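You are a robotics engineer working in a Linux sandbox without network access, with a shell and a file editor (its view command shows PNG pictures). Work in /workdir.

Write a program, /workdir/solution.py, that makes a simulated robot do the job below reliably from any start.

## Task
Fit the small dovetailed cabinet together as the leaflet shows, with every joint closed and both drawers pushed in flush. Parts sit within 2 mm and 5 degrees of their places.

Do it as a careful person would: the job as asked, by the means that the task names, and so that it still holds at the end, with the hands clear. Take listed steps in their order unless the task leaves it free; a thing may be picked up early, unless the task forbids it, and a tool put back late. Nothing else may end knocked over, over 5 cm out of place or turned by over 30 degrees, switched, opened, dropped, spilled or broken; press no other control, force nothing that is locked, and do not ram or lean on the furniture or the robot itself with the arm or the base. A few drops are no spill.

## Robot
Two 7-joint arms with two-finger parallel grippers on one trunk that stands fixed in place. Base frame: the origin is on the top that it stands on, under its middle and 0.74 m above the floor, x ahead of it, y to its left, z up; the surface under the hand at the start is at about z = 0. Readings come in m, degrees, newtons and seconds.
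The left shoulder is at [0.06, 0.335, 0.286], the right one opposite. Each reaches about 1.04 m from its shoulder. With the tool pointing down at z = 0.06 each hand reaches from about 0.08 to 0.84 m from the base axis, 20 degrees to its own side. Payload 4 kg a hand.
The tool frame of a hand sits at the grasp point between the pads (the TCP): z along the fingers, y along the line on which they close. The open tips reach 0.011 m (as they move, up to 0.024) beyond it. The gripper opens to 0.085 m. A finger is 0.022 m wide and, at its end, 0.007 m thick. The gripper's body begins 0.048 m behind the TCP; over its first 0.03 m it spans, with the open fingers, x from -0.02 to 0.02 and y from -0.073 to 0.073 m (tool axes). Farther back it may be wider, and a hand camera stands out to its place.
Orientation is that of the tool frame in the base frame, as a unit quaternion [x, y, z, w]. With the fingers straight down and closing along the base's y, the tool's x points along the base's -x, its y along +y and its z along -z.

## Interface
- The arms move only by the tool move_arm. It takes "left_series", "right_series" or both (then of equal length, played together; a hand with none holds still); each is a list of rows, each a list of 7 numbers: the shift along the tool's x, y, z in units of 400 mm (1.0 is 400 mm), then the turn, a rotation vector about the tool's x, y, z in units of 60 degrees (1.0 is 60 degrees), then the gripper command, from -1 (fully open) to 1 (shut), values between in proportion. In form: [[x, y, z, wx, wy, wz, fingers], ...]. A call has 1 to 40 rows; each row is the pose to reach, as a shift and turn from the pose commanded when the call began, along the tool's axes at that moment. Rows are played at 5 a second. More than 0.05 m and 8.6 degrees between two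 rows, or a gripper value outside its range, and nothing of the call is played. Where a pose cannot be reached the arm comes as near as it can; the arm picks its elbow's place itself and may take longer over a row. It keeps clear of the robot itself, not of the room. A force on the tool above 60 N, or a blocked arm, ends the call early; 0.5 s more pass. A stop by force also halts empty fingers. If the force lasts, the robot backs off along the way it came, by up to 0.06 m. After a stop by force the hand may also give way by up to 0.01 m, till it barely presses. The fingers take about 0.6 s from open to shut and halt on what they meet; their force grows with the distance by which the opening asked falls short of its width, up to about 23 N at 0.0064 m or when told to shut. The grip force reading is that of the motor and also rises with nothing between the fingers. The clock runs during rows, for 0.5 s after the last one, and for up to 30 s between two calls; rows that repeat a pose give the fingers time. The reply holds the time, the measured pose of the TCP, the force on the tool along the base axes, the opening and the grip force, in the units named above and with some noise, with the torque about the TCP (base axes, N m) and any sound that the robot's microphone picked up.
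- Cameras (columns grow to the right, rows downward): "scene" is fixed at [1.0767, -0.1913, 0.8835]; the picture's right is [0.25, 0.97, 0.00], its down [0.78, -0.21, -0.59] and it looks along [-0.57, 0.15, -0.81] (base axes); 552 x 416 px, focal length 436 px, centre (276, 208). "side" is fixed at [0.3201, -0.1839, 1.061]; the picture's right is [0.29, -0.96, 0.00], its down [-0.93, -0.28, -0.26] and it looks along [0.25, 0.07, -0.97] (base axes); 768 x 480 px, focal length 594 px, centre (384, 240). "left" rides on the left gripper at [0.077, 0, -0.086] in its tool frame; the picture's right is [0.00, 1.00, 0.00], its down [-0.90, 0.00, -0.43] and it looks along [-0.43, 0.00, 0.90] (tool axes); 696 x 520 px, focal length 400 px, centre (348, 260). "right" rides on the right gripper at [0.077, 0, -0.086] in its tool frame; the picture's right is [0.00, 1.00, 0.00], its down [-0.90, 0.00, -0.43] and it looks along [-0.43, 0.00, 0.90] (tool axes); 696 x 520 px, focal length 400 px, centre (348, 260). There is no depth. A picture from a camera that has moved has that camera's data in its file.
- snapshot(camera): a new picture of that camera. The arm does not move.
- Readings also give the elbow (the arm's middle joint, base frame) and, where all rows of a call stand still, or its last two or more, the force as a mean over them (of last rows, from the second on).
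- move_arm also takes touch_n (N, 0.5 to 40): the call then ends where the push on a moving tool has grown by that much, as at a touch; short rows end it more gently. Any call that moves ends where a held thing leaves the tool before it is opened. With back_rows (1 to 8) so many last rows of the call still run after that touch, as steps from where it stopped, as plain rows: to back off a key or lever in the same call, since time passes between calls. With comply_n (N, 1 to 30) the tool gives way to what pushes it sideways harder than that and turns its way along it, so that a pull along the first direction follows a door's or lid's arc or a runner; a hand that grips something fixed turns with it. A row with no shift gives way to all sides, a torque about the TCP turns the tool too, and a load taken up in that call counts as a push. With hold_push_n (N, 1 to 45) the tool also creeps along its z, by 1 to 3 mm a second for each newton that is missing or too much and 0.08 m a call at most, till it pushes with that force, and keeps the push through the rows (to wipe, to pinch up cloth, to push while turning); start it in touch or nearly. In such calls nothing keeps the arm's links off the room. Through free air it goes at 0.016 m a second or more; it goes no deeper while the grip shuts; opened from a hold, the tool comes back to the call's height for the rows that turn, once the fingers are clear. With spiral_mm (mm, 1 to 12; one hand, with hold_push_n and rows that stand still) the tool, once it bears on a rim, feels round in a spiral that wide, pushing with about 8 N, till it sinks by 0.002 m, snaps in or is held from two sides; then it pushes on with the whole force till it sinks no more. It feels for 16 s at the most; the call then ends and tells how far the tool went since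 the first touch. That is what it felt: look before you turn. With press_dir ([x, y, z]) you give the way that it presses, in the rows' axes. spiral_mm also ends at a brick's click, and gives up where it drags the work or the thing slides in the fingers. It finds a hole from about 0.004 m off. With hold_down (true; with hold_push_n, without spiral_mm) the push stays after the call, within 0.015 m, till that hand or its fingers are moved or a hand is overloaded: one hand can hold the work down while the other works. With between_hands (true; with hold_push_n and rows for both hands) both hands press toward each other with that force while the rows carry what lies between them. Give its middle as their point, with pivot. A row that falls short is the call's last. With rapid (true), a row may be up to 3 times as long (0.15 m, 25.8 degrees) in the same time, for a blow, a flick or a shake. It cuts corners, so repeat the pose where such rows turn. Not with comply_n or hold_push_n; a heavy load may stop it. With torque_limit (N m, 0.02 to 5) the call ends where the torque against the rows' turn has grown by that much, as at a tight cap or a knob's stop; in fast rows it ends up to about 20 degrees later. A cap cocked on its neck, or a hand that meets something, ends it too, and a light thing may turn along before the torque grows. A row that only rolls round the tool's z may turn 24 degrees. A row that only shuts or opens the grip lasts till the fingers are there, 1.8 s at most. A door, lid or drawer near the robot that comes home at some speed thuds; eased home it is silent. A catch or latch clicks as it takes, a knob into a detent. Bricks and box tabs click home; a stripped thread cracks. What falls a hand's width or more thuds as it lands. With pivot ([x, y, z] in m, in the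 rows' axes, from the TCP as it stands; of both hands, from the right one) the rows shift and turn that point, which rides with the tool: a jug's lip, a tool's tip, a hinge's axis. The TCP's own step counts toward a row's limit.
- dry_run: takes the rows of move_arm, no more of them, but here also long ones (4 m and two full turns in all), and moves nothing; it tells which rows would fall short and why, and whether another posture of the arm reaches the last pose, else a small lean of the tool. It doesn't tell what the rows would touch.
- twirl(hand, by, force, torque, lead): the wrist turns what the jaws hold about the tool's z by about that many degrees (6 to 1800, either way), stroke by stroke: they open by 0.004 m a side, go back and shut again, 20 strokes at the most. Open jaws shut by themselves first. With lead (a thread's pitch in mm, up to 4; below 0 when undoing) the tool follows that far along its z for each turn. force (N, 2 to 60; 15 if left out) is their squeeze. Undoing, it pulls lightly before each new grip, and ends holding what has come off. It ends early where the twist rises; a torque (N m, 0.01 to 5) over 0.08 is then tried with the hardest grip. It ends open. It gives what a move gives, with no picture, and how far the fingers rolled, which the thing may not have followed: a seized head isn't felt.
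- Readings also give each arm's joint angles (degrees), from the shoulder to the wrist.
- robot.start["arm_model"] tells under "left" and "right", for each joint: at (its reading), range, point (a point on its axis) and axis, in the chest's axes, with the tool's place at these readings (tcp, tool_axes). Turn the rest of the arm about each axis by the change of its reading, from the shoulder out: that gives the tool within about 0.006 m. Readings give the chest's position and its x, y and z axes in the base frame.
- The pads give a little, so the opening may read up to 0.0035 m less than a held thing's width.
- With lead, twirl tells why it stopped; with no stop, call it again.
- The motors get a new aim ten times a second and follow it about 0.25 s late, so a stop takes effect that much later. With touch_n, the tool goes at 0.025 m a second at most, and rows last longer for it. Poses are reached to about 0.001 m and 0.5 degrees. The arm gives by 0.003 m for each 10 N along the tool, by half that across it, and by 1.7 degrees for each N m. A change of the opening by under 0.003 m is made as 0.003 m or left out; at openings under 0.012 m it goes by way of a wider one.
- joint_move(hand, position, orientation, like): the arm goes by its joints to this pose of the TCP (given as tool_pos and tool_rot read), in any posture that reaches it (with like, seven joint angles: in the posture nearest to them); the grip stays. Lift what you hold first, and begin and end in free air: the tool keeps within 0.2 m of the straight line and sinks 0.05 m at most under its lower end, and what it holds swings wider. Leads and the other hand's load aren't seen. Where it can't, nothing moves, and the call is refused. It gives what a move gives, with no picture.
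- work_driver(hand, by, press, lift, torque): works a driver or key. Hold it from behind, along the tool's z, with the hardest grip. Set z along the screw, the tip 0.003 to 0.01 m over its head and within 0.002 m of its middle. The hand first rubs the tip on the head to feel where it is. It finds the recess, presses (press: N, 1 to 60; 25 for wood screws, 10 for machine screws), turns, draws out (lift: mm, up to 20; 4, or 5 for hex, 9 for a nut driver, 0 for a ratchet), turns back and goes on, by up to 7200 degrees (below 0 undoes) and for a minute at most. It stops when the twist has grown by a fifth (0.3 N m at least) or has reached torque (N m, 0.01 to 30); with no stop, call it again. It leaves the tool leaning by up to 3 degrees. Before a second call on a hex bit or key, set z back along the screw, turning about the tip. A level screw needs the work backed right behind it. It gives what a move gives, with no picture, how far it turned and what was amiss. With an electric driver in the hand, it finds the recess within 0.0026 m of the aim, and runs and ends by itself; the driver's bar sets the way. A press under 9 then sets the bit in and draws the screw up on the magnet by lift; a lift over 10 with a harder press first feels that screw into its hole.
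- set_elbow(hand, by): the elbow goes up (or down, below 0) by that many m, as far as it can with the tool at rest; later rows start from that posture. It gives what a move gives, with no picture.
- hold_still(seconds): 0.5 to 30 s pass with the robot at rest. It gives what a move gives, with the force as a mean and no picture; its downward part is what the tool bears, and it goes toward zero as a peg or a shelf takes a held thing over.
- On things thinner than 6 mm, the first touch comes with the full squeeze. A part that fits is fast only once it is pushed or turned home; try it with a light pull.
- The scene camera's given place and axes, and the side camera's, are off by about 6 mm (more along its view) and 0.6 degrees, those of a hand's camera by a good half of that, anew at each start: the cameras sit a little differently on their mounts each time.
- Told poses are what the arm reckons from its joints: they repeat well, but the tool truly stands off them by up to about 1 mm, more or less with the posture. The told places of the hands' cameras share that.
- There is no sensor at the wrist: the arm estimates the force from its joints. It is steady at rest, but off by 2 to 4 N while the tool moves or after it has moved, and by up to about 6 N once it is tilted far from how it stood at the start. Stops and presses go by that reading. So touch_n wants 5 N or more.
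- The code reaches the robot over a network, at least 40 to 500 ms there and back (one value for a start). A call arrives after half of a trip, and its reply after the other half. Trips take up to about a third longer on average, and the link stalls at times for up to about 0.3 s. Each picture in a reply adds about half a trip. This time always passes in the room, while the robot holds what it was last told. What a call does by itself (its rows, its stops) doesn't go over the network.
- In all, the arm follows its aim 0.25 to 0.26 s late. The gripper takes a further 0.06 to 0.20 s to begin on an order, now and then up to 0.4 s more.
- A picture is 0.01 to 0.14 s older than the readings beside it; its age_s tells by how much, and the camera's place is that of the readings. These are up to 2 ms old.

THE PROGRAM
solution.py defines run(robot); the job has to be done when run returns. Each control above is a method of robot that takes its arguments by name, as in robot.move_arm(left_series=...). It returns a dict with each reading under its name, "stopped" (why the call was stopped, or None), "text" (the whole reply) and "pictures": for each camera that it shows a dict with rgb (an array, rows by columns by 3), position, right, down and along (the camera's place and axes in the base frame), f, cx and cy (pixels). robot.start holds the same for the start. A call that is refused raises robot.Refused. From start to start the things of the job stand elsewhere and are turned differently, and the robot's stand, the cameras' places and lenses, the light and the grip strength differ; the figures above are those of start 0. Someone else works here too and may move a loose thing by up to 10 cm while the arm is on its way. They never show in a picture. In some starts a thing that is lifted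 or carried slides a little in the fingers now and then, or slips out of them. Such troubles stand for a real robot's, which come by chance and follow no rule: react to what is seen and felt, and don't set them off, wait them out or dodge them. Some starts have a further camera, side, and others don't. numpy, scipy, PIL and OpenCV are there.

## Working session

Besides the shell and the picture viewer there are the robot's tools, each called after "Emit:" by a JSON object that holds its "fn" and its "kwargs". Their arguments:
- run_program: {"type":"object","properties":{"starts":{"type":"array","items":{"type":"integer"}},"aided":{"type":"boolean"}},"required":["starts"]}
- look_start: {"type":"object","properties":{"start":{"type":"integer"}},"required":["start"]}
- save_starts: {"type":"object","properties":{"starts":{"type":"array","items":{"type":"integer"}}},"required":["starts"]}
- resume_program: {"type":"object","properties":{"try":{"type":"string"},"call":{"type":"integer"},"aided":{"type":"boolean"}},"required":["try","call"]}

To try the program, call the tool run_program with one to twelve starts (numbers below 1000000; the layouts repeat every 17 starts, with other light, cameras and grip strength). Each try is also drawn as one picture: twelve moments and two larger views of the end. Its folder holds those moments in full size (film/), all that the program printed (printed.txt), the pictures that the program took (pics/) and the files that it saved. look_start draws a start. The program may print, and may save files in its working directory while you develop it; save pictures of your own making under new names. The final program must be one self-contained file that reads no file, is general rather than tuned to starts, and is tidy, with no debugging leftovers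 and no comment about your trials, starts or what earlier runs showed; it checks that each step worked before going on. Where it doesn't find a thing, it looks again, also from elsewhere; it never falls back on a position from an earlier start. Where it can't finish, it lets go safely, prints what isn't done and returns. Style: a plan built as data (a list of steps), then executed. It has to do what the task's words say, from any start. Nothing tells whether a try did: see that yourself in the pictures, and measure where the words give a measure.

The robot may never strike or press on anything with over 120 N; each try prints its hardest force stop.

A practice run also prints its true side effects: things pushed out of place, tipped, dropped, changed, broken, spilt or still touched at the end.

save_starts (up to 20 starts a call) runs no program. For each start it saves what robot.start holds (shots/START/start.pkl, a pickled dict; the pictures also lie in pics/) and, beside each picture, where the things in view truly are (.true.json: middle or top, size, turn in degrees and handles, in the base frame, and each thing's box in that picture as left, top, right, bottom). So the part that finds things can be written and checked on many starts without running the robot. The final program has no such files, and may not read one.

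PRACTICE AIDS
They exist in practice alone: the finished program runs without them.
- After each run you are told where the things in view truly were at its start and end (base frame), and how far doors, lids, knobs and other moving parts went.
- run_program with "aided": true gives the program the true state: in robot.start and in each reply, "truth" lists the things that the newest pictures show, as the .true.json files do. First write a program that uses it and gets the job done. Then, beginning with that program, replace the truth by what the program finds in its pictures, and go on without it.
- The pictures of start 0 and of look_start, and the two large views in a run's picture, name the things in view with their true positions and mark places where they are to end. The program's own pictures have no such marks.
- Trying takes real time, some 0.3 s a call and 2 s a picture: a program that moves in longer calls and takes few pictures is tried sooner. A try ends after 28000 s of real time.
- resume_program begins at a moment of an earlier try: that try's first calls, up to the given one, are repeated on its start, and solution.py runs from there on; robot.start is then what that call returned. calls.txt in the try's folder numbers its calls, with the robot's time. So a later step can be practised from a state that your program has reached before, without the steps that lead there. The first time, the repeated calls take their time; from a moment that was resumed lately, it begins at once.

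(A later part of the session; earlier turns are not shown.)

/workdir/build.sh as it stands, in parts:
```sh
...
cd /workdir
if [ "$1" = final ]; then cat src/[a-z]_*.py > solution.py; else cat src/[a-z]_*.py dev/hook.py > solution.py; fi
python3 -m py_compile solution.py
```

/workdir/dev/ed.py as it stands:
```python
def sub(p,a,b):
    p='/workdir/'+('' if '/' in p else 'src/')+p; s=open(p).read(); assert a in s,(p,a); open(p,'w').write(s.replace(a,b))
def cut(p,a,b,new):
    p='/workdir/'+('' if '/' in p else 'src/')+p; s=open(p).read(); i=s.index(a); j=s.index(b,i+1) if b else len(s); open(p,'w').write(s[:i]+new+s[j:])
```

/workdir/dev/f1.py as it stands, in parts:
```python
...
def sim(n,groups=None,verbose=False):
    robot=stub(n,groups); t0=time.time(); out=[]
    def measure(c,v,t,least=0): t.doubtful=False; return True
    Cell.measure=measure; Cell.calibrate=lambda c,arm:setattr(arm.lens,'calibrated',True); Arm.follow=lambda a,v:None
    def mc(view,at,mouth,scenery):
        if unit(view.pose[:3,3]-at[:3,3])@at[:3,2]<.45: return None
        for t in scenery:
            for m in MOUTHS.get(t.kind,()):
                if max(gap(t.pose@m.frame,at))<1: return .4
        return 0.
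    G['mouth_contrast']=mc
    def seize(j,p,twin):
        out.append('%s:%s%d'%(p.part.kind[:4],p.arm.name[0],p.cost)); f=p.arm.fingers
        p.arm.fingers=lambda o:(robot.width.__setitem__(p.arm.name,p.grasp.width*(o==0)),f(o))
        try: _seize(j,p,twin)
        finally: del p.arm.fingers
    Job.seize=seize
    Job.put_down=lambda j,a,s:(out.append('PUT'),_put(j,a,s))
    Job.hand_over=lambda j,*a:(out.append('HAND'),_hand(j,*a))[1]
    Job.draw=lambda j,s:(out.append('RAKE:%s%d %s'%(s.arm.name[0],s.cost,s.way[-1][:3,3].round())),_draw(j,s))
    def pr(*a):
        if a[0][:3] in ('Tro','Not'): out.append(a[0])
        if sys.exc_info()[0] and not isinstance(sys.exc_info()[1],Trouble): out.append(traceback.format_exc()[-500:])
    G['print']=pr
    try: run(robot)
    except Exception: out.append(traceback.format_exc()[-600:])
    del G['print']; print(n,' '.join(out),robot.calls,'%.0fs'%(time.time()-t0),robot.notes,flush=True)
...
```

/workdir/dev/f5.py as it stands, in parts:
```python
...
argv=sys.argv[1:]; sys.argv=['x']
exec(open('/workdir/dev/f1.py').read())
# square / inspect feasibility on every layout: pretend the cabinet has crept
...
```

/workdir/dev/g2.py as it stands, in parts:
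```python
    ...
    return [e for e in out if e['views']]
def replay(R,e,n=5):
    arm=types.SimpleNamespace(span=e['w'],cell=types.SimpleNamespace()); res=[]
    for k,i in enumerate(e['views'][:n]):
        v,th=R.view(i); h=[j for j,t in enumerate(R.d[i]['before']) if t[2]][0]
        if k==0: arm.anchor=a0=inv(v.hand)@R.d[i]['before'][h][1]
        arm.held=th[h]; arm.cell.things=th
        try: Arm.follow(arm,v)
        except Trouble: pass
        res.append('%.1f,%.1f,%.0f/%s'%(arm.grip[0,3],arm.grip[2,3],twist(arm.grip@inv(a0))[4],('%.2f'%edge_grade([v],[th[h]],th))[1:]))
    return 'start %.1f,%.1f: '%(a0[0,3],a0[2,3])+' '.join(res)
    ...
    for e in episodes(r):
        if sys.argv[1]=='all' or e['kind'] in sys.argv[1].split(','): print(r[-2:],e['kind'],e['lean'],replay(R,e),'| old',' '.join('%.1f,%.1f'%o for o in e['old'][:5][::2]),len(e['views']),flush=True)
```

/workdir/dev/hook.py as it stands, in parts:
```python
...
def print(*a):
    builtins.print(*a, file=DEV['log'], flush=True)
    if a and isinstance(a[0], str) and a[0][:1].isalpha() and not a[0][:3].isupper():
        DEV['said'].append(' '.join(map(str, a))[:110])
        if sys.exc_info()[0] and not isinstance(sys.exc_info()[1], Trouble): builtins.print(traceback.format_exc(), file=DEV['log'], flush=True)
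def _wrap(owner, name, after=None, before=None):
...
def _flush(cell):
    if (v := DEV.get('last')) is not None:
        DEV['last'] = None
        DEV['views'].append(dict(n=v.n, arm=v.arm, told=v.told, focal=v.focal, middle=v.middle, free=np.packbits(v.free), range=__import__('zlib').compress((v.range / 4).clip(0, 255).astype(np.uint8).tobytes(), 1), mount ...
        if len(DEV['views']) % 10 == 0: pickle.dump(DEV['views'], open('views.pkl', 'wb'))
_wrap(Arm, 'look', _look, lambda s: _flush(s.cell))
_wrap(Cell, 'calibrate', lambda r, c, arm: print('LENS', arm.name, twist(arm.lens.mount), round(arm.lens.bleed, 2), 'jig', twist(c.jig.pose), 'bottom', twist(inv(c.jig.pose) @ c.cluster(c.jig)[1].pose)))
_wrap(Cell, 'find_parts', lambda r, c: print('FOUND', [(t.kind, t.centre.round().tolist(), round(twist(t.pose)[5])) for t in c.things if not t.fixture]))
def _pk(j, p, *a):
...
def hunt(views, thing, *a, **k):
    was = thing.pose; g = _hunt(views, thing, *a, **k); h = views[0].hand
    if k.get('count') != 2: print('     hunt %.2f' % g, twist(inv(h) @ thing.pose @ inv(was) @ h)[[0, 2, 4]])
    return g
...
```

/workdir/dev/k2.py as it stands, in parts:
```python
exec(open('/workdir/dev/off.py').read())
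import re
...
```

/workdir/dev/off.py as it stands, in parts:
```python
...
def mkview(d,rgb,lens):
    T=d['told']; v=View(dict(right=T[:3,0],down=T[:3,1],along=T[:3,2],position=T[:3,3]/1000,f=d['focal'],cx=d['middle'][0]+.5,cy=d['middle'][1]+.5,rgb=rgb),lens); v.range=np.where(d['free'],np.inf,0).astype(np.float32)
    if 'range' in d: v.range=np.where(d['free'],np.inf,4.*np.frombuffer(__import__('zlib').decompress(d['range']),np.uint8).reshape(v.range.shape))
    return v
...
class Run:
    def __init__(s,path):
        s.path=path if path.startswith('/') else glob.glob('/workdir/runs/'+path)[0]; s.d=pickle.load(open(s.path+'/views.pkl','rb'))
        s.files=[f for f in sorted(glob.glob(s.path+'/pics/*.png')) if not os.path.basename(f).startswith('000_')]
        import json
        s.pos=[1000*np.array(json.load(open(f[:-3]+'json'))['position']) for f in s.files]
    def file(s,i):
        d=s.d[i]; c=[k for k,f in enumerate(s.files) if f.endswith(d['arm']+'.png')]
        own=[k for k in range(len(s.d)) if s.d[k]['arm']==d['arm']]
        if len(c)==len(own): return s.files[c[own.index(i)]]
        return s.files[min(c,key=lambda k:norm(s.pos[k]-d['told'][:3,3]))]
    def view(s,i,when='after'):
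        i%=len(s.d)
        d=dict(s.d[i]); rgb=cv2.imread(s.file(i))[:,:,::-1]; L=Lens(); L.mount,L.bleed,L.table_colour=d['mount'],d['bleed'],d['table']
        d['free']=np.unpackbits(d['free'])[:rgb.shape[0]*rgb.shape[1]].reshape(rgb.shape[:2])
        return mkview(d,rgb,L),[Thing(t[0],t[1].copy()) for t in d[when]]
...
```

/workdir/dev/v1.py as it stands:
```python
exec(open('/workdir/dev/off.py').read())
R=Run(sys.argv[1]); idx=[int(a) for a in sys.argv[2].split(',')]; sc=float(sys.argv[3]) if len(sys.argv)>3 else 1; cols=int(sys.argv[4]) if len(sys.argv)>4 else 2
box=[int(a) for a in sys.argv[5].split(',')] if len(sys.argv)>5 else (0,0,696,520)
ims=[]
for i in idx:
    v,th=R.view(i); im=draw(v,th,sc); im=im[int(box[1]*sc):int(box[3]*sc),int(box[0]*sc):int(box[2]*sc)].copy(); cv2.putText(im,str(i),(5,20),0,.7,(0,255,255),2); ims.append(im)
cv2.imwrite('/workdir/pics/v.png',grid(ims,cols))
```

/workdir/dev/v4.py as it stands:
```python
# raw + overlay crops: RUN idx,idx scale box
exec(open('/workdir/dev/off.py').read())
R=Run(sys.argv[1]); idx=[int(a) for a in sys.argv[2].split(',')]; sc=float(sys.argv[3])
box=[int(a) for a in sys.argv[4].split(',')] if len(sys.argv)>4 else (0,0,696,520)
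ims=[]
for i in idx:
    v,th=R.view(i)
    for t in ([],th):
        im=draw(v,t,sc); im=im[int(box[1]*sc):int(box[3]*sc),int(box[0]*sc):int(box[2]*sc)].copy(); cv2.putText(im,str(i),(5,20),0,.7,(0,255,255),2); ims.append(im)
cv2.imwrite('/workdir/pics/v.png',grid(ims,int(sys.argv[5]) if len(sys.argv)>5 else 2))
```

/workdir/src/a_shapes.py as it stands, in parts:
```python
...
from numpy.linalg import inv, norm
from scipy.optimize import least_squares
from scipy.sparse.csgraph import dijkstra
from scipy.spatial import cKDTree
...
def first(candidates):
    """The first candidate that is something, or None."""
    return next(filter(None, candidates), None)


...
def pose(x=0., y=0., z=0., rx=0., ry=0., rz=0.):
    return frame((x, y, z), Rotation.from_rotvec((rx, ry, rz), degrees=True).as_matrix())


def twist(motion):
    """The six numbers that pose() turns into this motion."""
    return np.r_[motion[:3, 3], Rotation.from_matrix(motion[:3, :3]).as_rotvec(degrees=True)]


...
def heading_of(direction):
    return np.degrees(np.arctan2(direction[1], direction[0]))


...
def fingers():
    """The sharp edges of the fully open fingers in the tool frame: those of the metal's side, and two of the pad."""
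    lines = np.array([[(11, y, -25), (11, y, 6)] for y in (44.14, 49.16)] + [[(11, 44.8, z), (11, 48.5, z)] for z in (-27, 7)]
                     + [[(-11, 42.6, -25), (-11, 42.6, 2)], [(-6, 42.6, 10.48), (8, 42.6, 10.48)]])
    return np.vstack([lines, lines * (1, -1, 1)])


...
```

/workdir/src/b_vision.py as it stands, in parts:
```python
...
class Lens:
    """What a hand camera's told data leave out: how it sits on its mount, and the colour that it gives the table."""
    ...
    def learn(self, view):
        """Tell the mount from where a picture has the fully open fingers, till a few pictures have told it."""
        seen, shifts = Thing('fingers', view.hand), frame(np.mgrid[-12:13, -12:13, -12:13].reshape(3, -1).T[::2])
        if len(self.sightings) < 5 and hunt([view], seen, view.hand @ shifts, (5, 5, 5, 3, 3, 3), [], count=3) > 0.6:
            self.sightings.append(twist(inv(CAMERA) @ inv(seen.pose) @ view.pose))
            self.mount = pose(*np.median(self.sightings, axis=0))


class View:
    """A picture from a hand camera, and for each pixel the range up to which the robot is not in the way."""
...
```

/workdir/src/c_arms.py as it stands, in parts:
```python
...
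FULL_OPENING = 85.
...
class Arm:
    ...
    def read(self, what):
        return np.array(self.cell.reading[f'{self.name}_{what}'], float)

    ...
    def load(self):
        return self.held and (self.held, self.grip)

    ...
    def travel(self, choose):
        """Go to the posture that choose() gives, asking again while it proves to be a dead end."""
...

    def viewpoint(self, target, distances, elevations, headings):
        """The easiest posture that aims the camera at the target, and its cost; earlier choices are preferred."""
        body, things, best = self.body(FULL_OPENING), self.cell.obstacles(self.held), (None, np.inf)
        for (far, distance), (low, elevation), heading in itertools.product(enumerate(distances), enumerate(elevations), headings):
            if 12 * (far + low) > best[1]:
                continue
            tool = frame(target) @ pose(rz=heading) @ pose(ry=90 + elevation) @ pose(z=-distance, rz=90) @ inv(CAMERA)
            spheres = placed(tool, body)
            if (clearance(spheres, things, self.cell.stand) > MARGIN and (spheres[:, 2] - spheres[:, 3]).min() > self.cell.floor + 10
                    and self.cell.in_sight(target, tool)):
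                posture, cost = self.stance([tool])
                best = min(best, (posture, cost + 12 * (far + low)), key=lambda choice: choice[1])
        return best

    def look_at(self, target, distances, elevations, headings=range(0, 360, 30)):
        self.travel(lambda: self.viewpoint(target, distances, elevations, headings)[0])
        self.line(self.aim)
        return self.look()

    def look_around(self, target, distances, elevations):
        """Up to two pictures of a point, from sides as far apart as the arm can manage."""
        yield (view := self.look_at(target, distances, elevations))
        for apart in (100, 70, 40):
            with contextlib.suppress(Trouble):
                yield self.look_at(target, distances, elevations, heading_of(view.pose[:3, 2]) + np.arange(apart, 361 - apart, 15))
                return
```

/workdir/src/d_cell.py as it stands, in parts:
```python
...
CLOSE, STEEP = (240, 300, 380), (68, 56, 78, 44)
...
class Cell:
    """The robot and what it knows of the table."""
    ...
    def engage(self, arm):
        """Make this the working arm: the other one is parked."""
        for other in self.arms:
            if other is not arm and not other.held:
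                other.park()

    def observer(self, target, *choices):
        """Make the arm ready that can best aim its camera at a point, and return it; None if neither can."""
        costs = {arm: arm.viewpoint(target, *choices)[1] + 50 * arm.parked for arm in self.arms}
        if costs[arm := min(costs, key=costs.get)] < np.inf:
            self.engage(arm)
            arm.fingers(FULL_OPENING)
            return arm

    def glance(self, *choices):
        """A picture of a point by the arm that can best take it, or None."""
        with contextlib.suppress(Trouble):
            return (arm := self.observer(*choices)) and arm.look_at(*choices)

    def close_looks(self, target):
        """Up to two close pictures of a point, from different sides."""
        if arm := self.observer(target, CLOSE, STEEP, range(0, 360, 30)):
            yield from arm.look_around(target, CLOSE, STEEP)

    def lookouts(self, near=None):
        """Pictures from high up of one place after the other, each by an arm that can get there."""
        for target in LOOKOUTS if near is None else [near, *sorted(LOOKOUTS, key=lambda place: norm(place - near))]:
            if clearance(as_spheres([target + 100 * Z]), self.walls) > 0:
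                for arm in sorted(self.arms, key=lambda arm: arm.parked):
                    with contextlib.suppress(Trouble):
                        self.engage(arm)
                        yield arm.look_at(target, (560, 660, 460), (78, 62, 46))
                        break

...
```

```bash
cd /workdir && python3 - <<'E'
exec(open('/workdir/dev/ed.py').read())
sub('a_shapes.py','from scipy.optimize import least_squares\n','')
cut('c_arms.py','    def look_around(',None,'')
cut('d_cell.py','    def observer(','    def lookouts(','''    def glance(self, *choices):
        """A picture of a point by the arm that can best take it, or None."""
        costs = {arm: arm.viewpoint(*choices)[1] + 50 * arm.parked for arm in self.arms}
        for arm in sorted((arm for arm in self.arms if costs[arm] < np.inf), key=costs.get):
            with contextlib.suppress(Trouble):
                self.engage(arm)
                arm.fingers(FULL_OPENING)
                return arm.look_at(*choices)

    def close_looks(self, target):
        """Up to two close pictures of a point, from sides as far apart as can be managed."""
        if view := self.glance(target, CLOSE, STEEP):
            yield view
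            if view := first(self.glance(target, CLOSE, STEEP, heading_of(view.pose[:3, 2]) + np.arange(apart, 361 - apart, 15))
                             for apart in (100, 70, 40)):
                yield view

''')
sub('c_arms.py','def viewpoint(self, target, distances, elevations, headings):','def viewpoint(self, target, distances, elevations, headings=range(0, 360, 30)):')
sub('c_arms.py','''    def look_at(self, target, distances, elevations, headings=range(0, 360, 30)):
        self.travel(lambda: self.viewpoint(target, distances, elevations, headings)[0])''','''    def look_at(self, *choices):
        self.travel(lambda: self.viewpoint(*choices)[0])''')
sub('dev/hook.py'," bleed=v.lens.bleed,","")
cut('dev/hook.py',"_wrap(Cell, 'calibrate'","_wrap(Cell, 'find_parts'","_wrap(Lens, 'learn', lambda r, l, v: len(l.sightings) < 5 and print('LENS', len(l.sightings), twist(l.mount)))\n")
sub('dev/hook.py',"if k.get('count') != 2:","if k.get('count') not in (2, 3):")
sub('dev/off.py',"L.mount,L.bleed,L.table_colour=d['mount'],d['bleed'],d['table']","L.mount,L.table_colour=s.mount(d['arm']) if 'bleed' in d else d['mount'],d['table']")
sub('dev/off.py',"    def file(s,i):",'''    def mount(s,arm):
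        f=s.path+'/mount_'+arm+'.npy'
        if not os.path.exists(f):
            L=Lens(); import json
            j=json.load(open(s.path+'/pics/000_%s.json'%arm)); j['rgb']=cv2.imread(s.path+'/pics/000_%s.png'%arm)[:,:,::-1]; L.learn(View(j,L))
            for i in [i for i,d in enumerate(s.d) if d['arm']==arm][:3]:
                d=dict(s.d[i],free=np.ones((520,696),bool)); d.pop('range',0); L.learn(mkview(d,cv2.imread(s.file(i))[:,:,::-1],L))
            np.save(f,L.mount)
        return np.load(f)
    def file(s,i):''')
sub('dev/f1.py'," Cell.calibrate=lambda c,arm:setattr(arm.lens,'calibrated',True);"," Lens.learn=lambda l,v:None;")
E
tail -5 src/c_arms.py; head -c 600 runs/020_start103/pics/000_left.json; cat > dev/k3.py <<'E'
exec(open('/workdir/dev/off.py').read())
import json
_h=hunt
def hunt(*a,**k):
    global g; g=_h(*a,**k); return g
for f in sorted(glob.glob('/workdir/shots/*/start.pkl'))[::int(sys.argv[1])]:
    s=pickle.load(open(f,'rb')); out=[]
    for arm in ('left','right'):
        L=Lens(); t=time.time(); L.learn(View(s['pictures'][arm],L)); out.append('%s g %.2f %.1fs'%(twist(L.mount),g,time.time()-t))
    print(f.split('/')[-2],*out)
E
OMP_NUM_THREADS=1 python3 dev/k3.py 1
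```

```text
    def look_at(self, *choices):
        self.travel(lambda: self.viewpoint(*choices)[0])
        self.line(self.aim)
        return self.look()

{"position": [0.4638, 0.0421, 0.3977], "right": [0.0007, 1.0, -0.0001], "down": [0.9022, -0.0007, 0.4314], "along": [0.4314, -0.0004, -0.9022], "f": 400.5, "cx": 348.0, "cy": 260.0, "age_s": 0.047}0 [ 0.32  0.65 -1.28  0.23 -0.12  0.1 ] g 0.92 0.2s [ 1.42 -4.79 -7.31 -0.16  0.01  0.14] g 0.95 0.2s
1 [8.4  0.67 2.92 0.05 0.22 0.46] g 0.94 0.2s [ 1.35  0.3   3.47 -0.27  0.28 -0.21] g 0.95 0.2s
10 [-1.94 -0.75  3.07 -0.1  -0.49 -0.49] g 0.90 0.2s [-0.29  0.7  -4.57 -0.05 -0.09  0.2 ] g 0.94 0.2s
1000 [-1.47  0.93 -6.01  0.13 -0.2  -0.3 ] g 0.94 0.2s [ 0.43 -2.75 -0.2   0.22  0.27  0.33] g 0.95 0.2s
101 [ 2.46 -2.5  -4.82  0.15 -0.16 -0.09] g 0.91 0.2s [0.64 3.1  2.2  0.43 0.15 0.02] g 0.94 0.2s
11 [ 2.55  0.4   5.69  0.08  0.02 -0.21] g 0.94 0.2s [ 2.62  0.22 -8.18 -0.01 -0.05  0.35] g 0.93 0.2s
12 [-2.63  1.49  6.9   0.18 -0.19 -0.09] g 0.93 0.2s [-7.05 -1.79 -4.03 -0.1  -0.02  0.11] g 0.94 0.2s
13 [-1.11 -2.61  1.68  0.16 -0.1   0.03] g 0.94 0.2s [-1.34 -1.4  -0.75 -0.14 -0.13  0.02] g 0.94 0.2s
14 [-0.99  0.89  9.36  0.03 -0.3  -0.19] g 0.92 0.2s [ 0.39 -4.8   3.71  0.12  0.11  0.07] g 0.95 0.2s
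15 [-2.2   1.35  2.31  0.12  0.14 -0.05] g 0.93 0.2s [ 0.1   0.28  2.13  0.37  0.19 -0.27] g 0.93 0.2s
16 [ 2.55  0.27 -4.22  0.37  0.08  0.36] g 0.94 0.2s [ 3.17  0.64  3.61 -0.17  0.14 -0.31] g 0.94 0.2s
17 [ 2.03  0.12 -2.08 -0.16 -0.29 -0.13] g 0.95 0.2s [ 2.12 -0.15  6.04 -0.03  0.14  0.46] g 0.94 0.2s
18 [ 0.87 -0.09  3.13 -0.08  0.09  0.54] g 0.92 0.2s [-0.03 -1.78  3.74  0.06  0.19 -0.21] g 0.91 0.2s
19 [-0.16  0.01  5.04 -0.29 -0.37  0.26] g 0.93 0.2s [ 1.55 -2.86  4.21 -0.11 -0.02 -0.08] g 0.94 0.2s
2 [-0.9  -0.56  4.99  0.09  0.34 -0.27] g 0.94 0.2s [ 3.52  0.14 -1.31  0.17 -0.2  -0.18] g 0.94 0.2s
25 [-1.59  0.27 -1.18 -0.04 -0.46 -0.02] g 0.95 0.2s [ 0.58 -0.64  6.75  0.39  0.12 -0.15] g 0.93 0.2s
3 [-0.   -1.48  5.01  0.01  0.18 -0.17] g 0.95 0.2s [ 0.53  0.75 -7.48  0.41 -0.41 -0.35] g 0.95 0.2s
33 [-0.34  2.43  1.83  0.1  -0.11 -0.15] g 0.93 0.2s [-4.98  0.04 -1.76  0.27 -0.07 -0.41] g 0.94 0.2s
34 [-3.13  0.03  3.72 -0.25 -0.01  0.35] g 0.95 0.2s [-0.53  0.39  5.65 -0.03  0.29 -0.17] g 0.94 0.2s
4 [-1.21  0.29 -1.77  0.22 -0.03  0.08] g 0.95 0.2s [ 0.95 -1.18  0.33 -0.35  0.23  0.06] g 0.91 0.2s
5 [-4.38  2.96  4.31 -0.19 -0.31 -0.24] g 0.95 0.2s [-1.3  -0.85 -5.44  0.15 -0.07 -0.29] g 0.95 0.2s
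50 [ 0.39 -1.07  0.39  0.23  0.16  0.17] g 0.93 0.2s [-0.81  1.42  7.46  0.07 -0.13 -0.09] g 0.90 0.2s
54321 [-0.83 -2.58 -8.48  0.08 -0.31  0.03] g 0.93 0.2s [ 0.53  1.11  4.11 -0.11 -0.22  0.08] g 0.92 0.2s
6 [ 0.13 -1.25  2.06  0.35 -0.01  0.04] g 0.93 0.2s [-2.23  0.56 -1.55  0.25 -0.22  0.13] g 0.94 0.2s
7 [-0.51 -0.35 -4.71  0.09  0.18 -0.1 ] g 0.91 0.2s [-2.73 -2.94 -3.97 -0.13  0.39 -0.37] g 0.94 0.2s
777777 [4.65 0.44 1.92 0.02 0.05 0.19] g 0.95 0.2s [ 0.5   2.9  -0.63  0.11 -0.1   0.19] g 0.95 0.2s
8 [-1.24  0.61 -2.01  0.04  0.13  0.12] g 0.94 0.2s [-2.06  1.94 -4.2   0.29  0.25  0.17] g 0.95 0.2s
9 [ 1.34  2.55 -8.47  0.16  0.16  0.07] g 0.94 0.2s [-2.25  3.22 -1.78  0.47  0.15 -0.27] g 0.95 0.2s
```

```bash
cd /workdir && python3 - <<'E'
exec(open('/workdir/dev/ed.py').read())
sub('b_vision.py',"np.mgrid[-12:13, -12:13, -12:13]","np.mgrid[-16:17, -14:15, -16:17]")
sub('b_vision.py',"[], count=3) > 0.6:","[], count=3) > 0.7:")
sub('dev/g2.py',"def replay(R,e,n=5):","def replay(R,e,n=7):")
sub('dev/g2.py',"print(r[-2:],e['kind'],e['lean'],replay(R,e),'| old',' '.join('%.1f,%.1f'%o for o in e['old'][:5][::2]),len(e['views']),flush=True)","print(r.split('start')[1],e['kind'],e['lean'],e['views'][0],replay(R,e),len(e['views']),flush=True)")
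E
(OMP_NUM_THREADS=1 python3 dev/g2.py back '016*' > /tmp/a.txt & OMP_NUM_THREADS=1 python3 dev/g2.py back '020*' > /tmp/b.txt; wait); cat /tmp/a.txt /tmp/b.txt
```

```text
43 back 10 33 start -2.1,22.8: -2.0,22.8,-0/.78 -2.0,22.8,-0/.80 -2.0,22.8,-0/.81 -2.0,22.8,-0/.81 -1.9,22.9,-0/.81 5
44 back 0 21 start -0.3,20.9: -0.3,20.9,0/.78 -0.4,20.9,0/.81 -0.4,20.9,0/.81 -0.3,20.9,0/.81 -0.3,20.9,0/.81 -0.4,20.9,0/.81 -0.4,20.9,0/.81 23
44 back 0 52 start 0.3,21.7: -0.1,21.3,0/.78 -0.3,21.2,0/.80 -0.3,21.2,0/.81 -0.3,21.2,0/.81 -0.3,21.2,0/.80 -0.3,21.2,0/.81 -0.3,21.2,0/.79 23
44 back 0 83 start 0.1,21.1: -0.1,20.9,1/.78 -0.5,20.7,0/.80 -0.4,20.7,0/.81 -0.5,20.7,0/.81 -0.4,20.7,0/.81 -0.5,20.7,0/.82 -0.4,20.7,0/.81 23
44 back 0 114 start -0.4,21.6: -0.7,21.4,0/.79 -0.7,21.3,0/.80 -0.7,21.3,0/.79 -0.7,21.3,0/.80 -0.7,21.3,0/.79 -0.7,21.3,0/.80 -0.7,21.3,0/.79 23
44 back 0 145 start -0.4,21.1: -0.4,21.1,1/.79 -0.6,20.9,0/.80 -0.6,20.9,0/.80 -0.6,20.9,0/.79 -0.6,20.9,0/.80 -0.6,20.9,0/.80 -0.6,20.9,0/.80 23
44 back 0 176 start 0.4,21.7: -0.2,21.3,0/.77 -0.1,21.4,0/.79 -0.1,21.4,0/.80 -0.1,21.3,0/.80 -0.1,21.4,0/.80 -0.1,21.4,0/.80 -0.1,21.4,0/.80 23
44 back 0 207 start 0.0,22.0: -0.4,21.7,0/.76 -0.6,21.6,-0/.80 -0.6,21.6,0/.81 -0.6,21.6,-0/.80 -0.6,21.6,0/.80 -0.6,21.6,-0/.80 -0.6,21.6,-0/.80 23
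44 back 0 238 start 0.8,21.3: 0.6,21.1,1/.78 0.4,21.0,0/.80 0.5,21.0,0/.79 0.5,21.0,0/.78 0.5,21.0,0/.80 0.4,20.9,0/.80 0.4,21.0,0/.81 23
45 back 0 21 start -0.5,21.5: -0.2,21.7,0/.63 -0.2,21.7,-0/.66 -0.4,21.6,-0/.69 -0.3,21.7,-0/.73 -0.3,21.7,-0/.73 5
46 back 0 21 start -0.5,21.5: -0.7,21.3,0/.83 -0.7,21.3,0/.85 -0.4,21.5,1/.83 -0.9,21.2,-0/.81 -0.6,21.4,0/.83 5
47 back 10 26 start -1.7,23.2: -1.6,23.3,-0/.82 -1.6,23.3,-0/.83 -1.6,23.3,-0/.83 -1.6,23.3,-0/.82 -1.9,23.1,0/.83 5
48 back 5 72 start -0.1,21.5: -0.1,21.6,1/.68 0.0,27.3,-6/.85 -0.1,27.3,-6/.74 -0.2,27.1,-6/.77 -0.1,27.3,-7/.77 5
49 back 0 21 start -0.1,21.3: -0.3,21.1,0/.78 -0.4,21.1,0/.82 -0.3,21.1,-0/.79 -0.3,21.1,-0/.82 -0.2,21.3,-0/.75 5
51 back 0 25 start 0.0,21.6: -0.2,21.4,0/.86 -0.2,21.4,0/.86 -0.2,21.4,0/.85 0.1,21.6,1/.76 -0.1,21.5,0/.82 5
59 back 0 23 start -0.1,21.1: -0.2,21.0,0/.83 -0.2,21.0,0/.83 -0.2,21.0,0/.83 -0.1,21.0,0/.82 -0.2,21.0,-0/.80 5
67 back 10 25 start -2.5,23.2: -2.8,23.0,0/.75 -2.7,23.0,0/.78 -2.7,23.0,0/.79 -2.8,23.0,0/.81 -2.3,23.3,-0/.83 5
103 back 0 26 start -0.1,21.7: -0.4,21.4,0/.86 -0.4,21.4,0/.86 -0.5,21.5,0/.86 -0.5,21.5,0/.81 -0.4,21.5,0/.78 5
112 back 0 24 start -0.1,21.2: 0.2,21.4,0/.81 0.2,21.4,0/.83 0.5,21.6,1/.82 0.5,21.6,1/.83 0.1,21.4,-0/.75 5
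114 back 0 23 start 0.2,21.6: 0.8,22.1,-0/.73 0.8,22.1,-0/.75 0.7,22.0,-1/.74 0.9,22.1,-0/.75 0.0,22.0,-2/.69 0.1,22.1,-2/.71 0.1,22.1,-2/.69 15
116 back 0 23 start -0.2,21.2: -0.2,21.2,0/.76 -0.2,21.2,0/.83 -0.2,21.2,0/.84 -0.3,21.1,-0/.86 -0.9,19.5,-7/.78 -1.5,19.0,-7/.70 -1.7,30.3,-3/.84 18
118 back 0 49 start 22.2,21.3: 0.5,-3.7,53/.51 2.6,-3.6,47/.25 0.5,-5.0,53/.42 -7.5,11.0,44/.32 4.8,28.0,16/.33 5
118 back 9 74 start 21.8,23.9: 4.2,-6.1,54/.42 4.3,-9.0,54/.57 -2.5,-1.9,69/.66 -2.2,-4.6,68/.57 6.6,17.3,64/.59 5.9,31.9,56/.45 10.0,22.5,71/.23 10
```

```bash
cd /workdir && python3 - <<'E'
exec(open('/workdir/dev/off.py').read())
R=Run('020_start118'); print(twist(R.mount('right')),len(R.d),len(R.files))
for i in (47,48,49,50): print(R.d[i]['n'],R.d[i]['arm'],R.file(i))
E
python3 dev/v4.py 020_start118 48,49 0.62 0,0,696,520 4
```

```text
[-1.02 -1.68  0.04  0.08 -0.07  0.27] 264 264
176 right /workdir/runs/020_start118/pics/1105_right.png
179 right /workdir/runs/020_start118/pics/1109_right.png
184 right /workdir/runs/020_start118/pics/1114_right.png
187 right /workdir/runs/020_start118/pics/1119_right.png
```

View /workdir/pics/v.png

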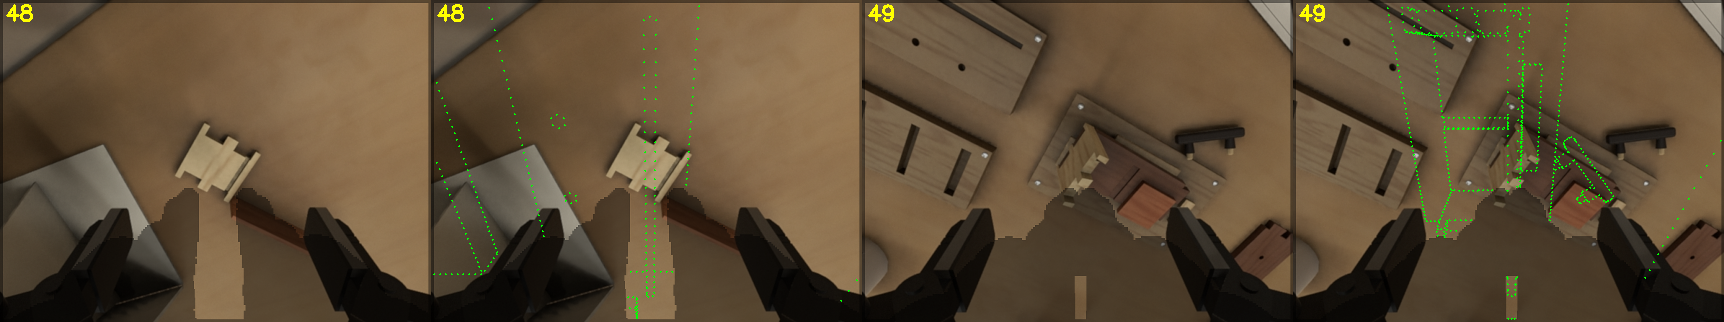

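```bash
cd /workdir && python3 - <<'E'
exec(open('/workdir/dev/ed.py').read())
sub('dev/off.py',"sorted(glob.glob(s.path+'/pics/*.png'))","sorted(glob.glob(s.path+'/pics/*.png'),key=lambda f:int(os.path.basename(f).split('_')[0]))")
E
(OMP_NUM_THREADS=1 python3 dev/g2.py back '020*118' > /tmp/a.txt &  python3 dev/v4.py 020_start116 26,27,28,29,30,36,37,38 1.1 280,0,420,520 16; wait); cat /tmp/a.txt
```

```text
118 back 0 49 start 22.2,21.3: 22.1,21.4,-0/.77 22.2,21.3,-0/.72 22.2,21.4,-0/.76 22.2,21.4,-0/.78 22.4,21.6,-1/.77 5
118 back 9 74 start 21.8,23.9: 21.1,23.8,-1/.71 21.1,23.8,-1/.77 21.7,21.8,-1/.83 21.7,21.8,-1/.81 21.2,21.2,-0/.74 21.2,21.2,-0/.77 21.3,21.5,-1/.80 10
```

View /workdir/pics/v.png

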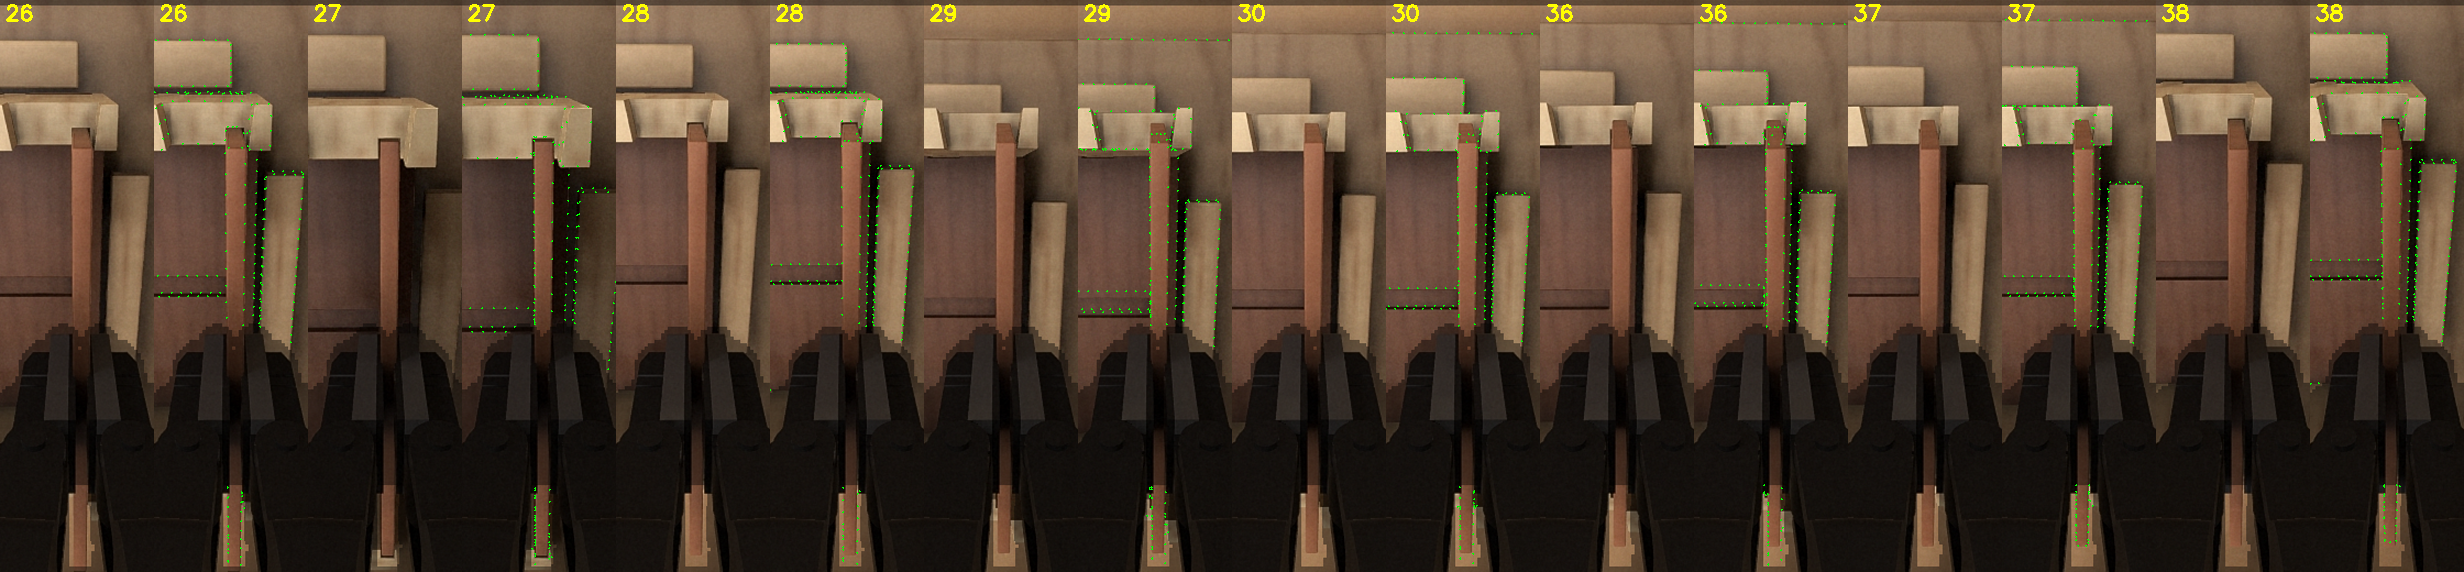

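```bash
cd /workdir && sed -n 308,368p runs/020_start103/log.txt | grep -vE "hunt" | cut -c1-175 | tail -32; python3 dev/v1.py 020_start103 55,56,57,58,59,60 1.5 3 130,100,560,520
```

```text
  #214 r look 57 
     observe rel [ 32.6  -84.1   76.25   6.65  -0.02   0.32] grip [-18.81   0.09  16.18] jig [195.28 -30.1    0.44   0.01  -0.09 -90.02] grade 0.71 0.72
  #215 r move_ {'touch_n': 9} [ 93.3 -60.4 108.1] F [-0.2 -0.6  1.8] w 54.9 t 392   
  #216 r move_ {'touch_n': 9} [ 96.6 -60.4  59.1] F [-1.5 -2.   0.7] w 54.9 t 396   
  #217 r move_ {'touch_n': 9} [110.2 -60.6  55.2] F [-1.8 -1.6  0.7] w 54.9 t 397   
  #218 r look 58 
     observe rel [ 32.72 -67.68  24.93   6.04   0.11   0.93] grip [-18.79   0.09  16.17] jig [196.51 -30.66  -1.37   0.     0.07 -90.03] grade 0.73 0.57
  #219 r move_  [111.2 -59.6  53.4] F [-1.1 -0.6  1.3] w 54.9 t 400   
  #220 r move_ {'touch_n': 9} [118.  -60.1  53.5] F [-2.  -1.7  1.2] w 54.9 t 402   
  #221 r look 59 
     observe rel [ 31.64 -58.4   22.63   5.96   0.17   0.26] grip [-18.77   0.1   16.18] jig [196.17 -30.64  -0.73   0.06  -0.05 -90.05] grade 0.72 0.64
     lag -0.8
  #222 r move_ {'touch_n': 9} [117.  -60.5  52.5] F [-1.4 -1.6  0.6] w 54.9 t 405   
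  #223 r look 60 
     observe rel [ 31.9  -58.22  22.48   5.92   0.28   0.49] grip [-18.78   0.1   16.17] jig [196.69 -30.95  -1.59   0.04  -0.14 -90.1 ] grade 0.72 0.64
     lag -0.9
  #224 r move_ {'touch_n': 9} [121.1 -60.3  57.1] F [-6.3 -1.3  3.8] w 54.9 t 410   
  #225 r look 61 
     observe rel [ 31.19 -55.17  23.96  -0.17  -0.25  -0.24] grip [-18.8    0.05  16.27] jig [195.58 -30.34  -0.29   0.1    0.06 -89.99] grade 0.68 0.65
     lag 1.3
  #226 r move_ {'touch_n': 9} [123.8 -61.   58.5] F [-0.8 -1.2  2.3] w 54.9 t 414 STOP stopped in row 7 (right hand): the force on the tool changed by as much as was asked; th
  #227 r look 62 
     observe rel [ 32.13 -55.28  24.35  -0.22   0.16  -0.05] grip [-18.77   0.08  16.32] jig [195.25 -29.95   0.21  -0.13  -0.12 -90.13] grade 0.65 0.73
     lag 20.4
  #228 r move_  [123.3 -60.5  57.4] F [-0.3 -0.9  3.5] w 54.9 t 417   
  #229 r move_  [116.2 -60.9  51.5] F [-0.1 -0.6  0.7] w 54.9 t 418   
  #230 r move_  [117.9 -60.   53.8] F [-0.5 -0.5 -0.2] w 54.9 t 419   
  #231 r move_  [110.3 -59.9  53.5] F [-0.5 -1.3 -0.9] w 54.9 t 420   
  #232 r look 63 
     observe rel [ 30.22 -62.01  22.82   7.37   0.23   0.25] grip [-18.73   0.13  15.85] jig [195.9  -30.46  -0.57  -0.07  -0.06 -89.97] grade 0.71 0.58
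Trouble: the drawer is not held so that it can go in.
===== recover 
```

View /workdir/pics/v.png

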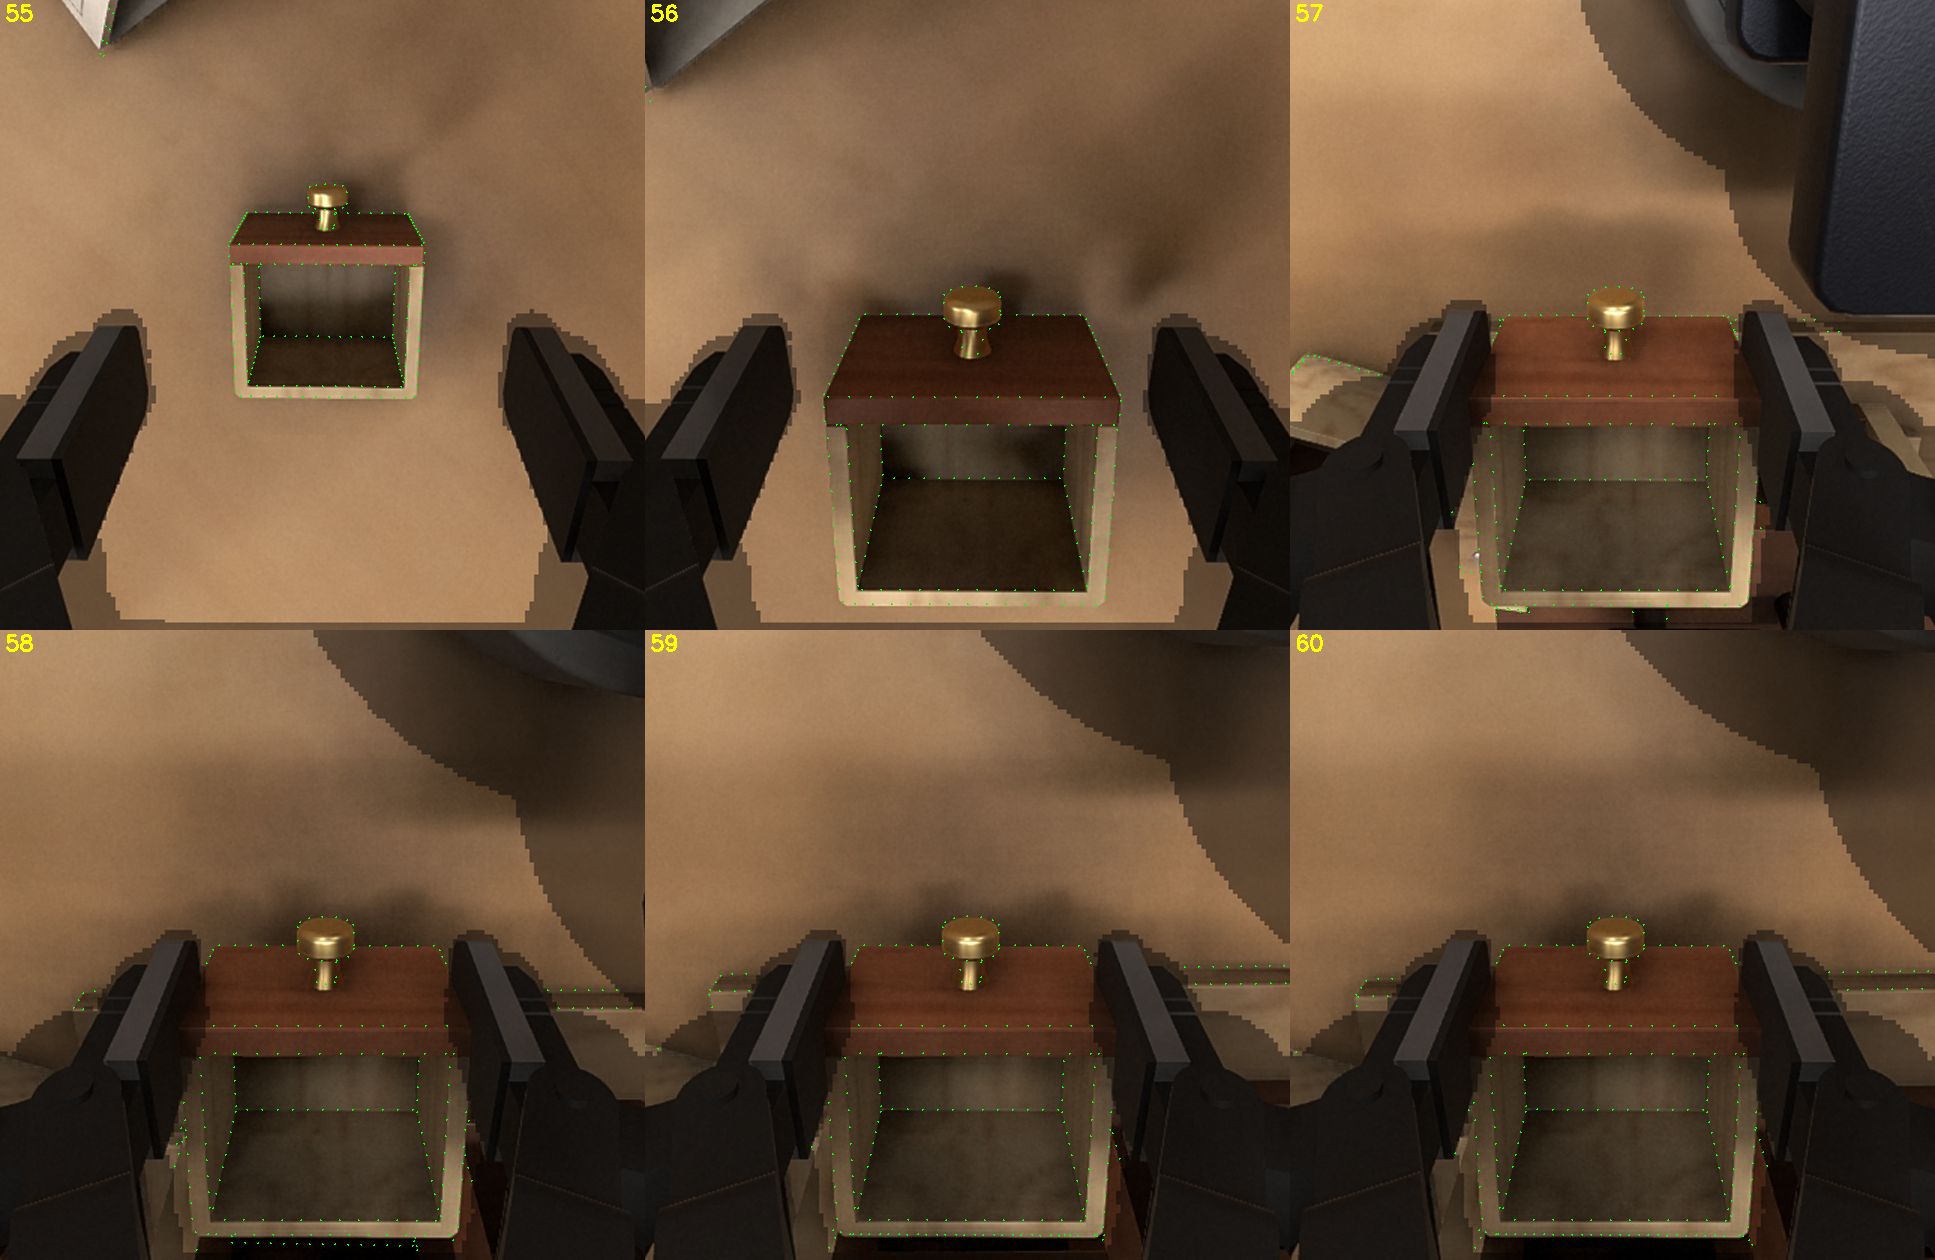

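```bash
cd /workdir && wc -l src/*.py && cat build.sh && ls runs | tail -20 && ls dev
```

```text
   361 src/a_shapes.py
   411 src/b_vision.py
   384 src/c_arms.py
   261 src/d_cell.py
   161 src/e_grasps.py
   186 src/f_joints.py
   385 src/g_job.py
  2149 total
#!/bin/bash
cd /workdir
if [ "$1" = final ]; then cat src/[a-z]_*.py > solution.py; else cat src/[a-z]_*.py dev/hook.py > solution.py; fi
python3 -m py_compile solution.py
015_start41
016_start43
016_start44
016_start45
016_start46
016_start47
016_start48
016_start49
016_start51
016_start59
016_start67
017_start47
018_start47
019_start47
020_start102
020_start103
020_start112
020_start114
020_start116
020_start118
base.py
c1.py
c2.py
d1.py
dims.py
e1.py
e_job_old.txt
ed.py
f1.py
f2.py
f3.py
f4.py
f5.py
fake.py
g1.py
g2.py
geo0.py
h1.py
h2.py
h3.py
hook.py
i1.py
k1.py
k2.py
k3.py
kin0.py
l1.py
off.py
r1.py
r2.py
r3.py
r4.py
r5.py
r6.py
r7.py
r8.py
src_016
src_020
t1.py
v1.py
v2.py
v3.py
v4.py
x1.py
x2.py
```

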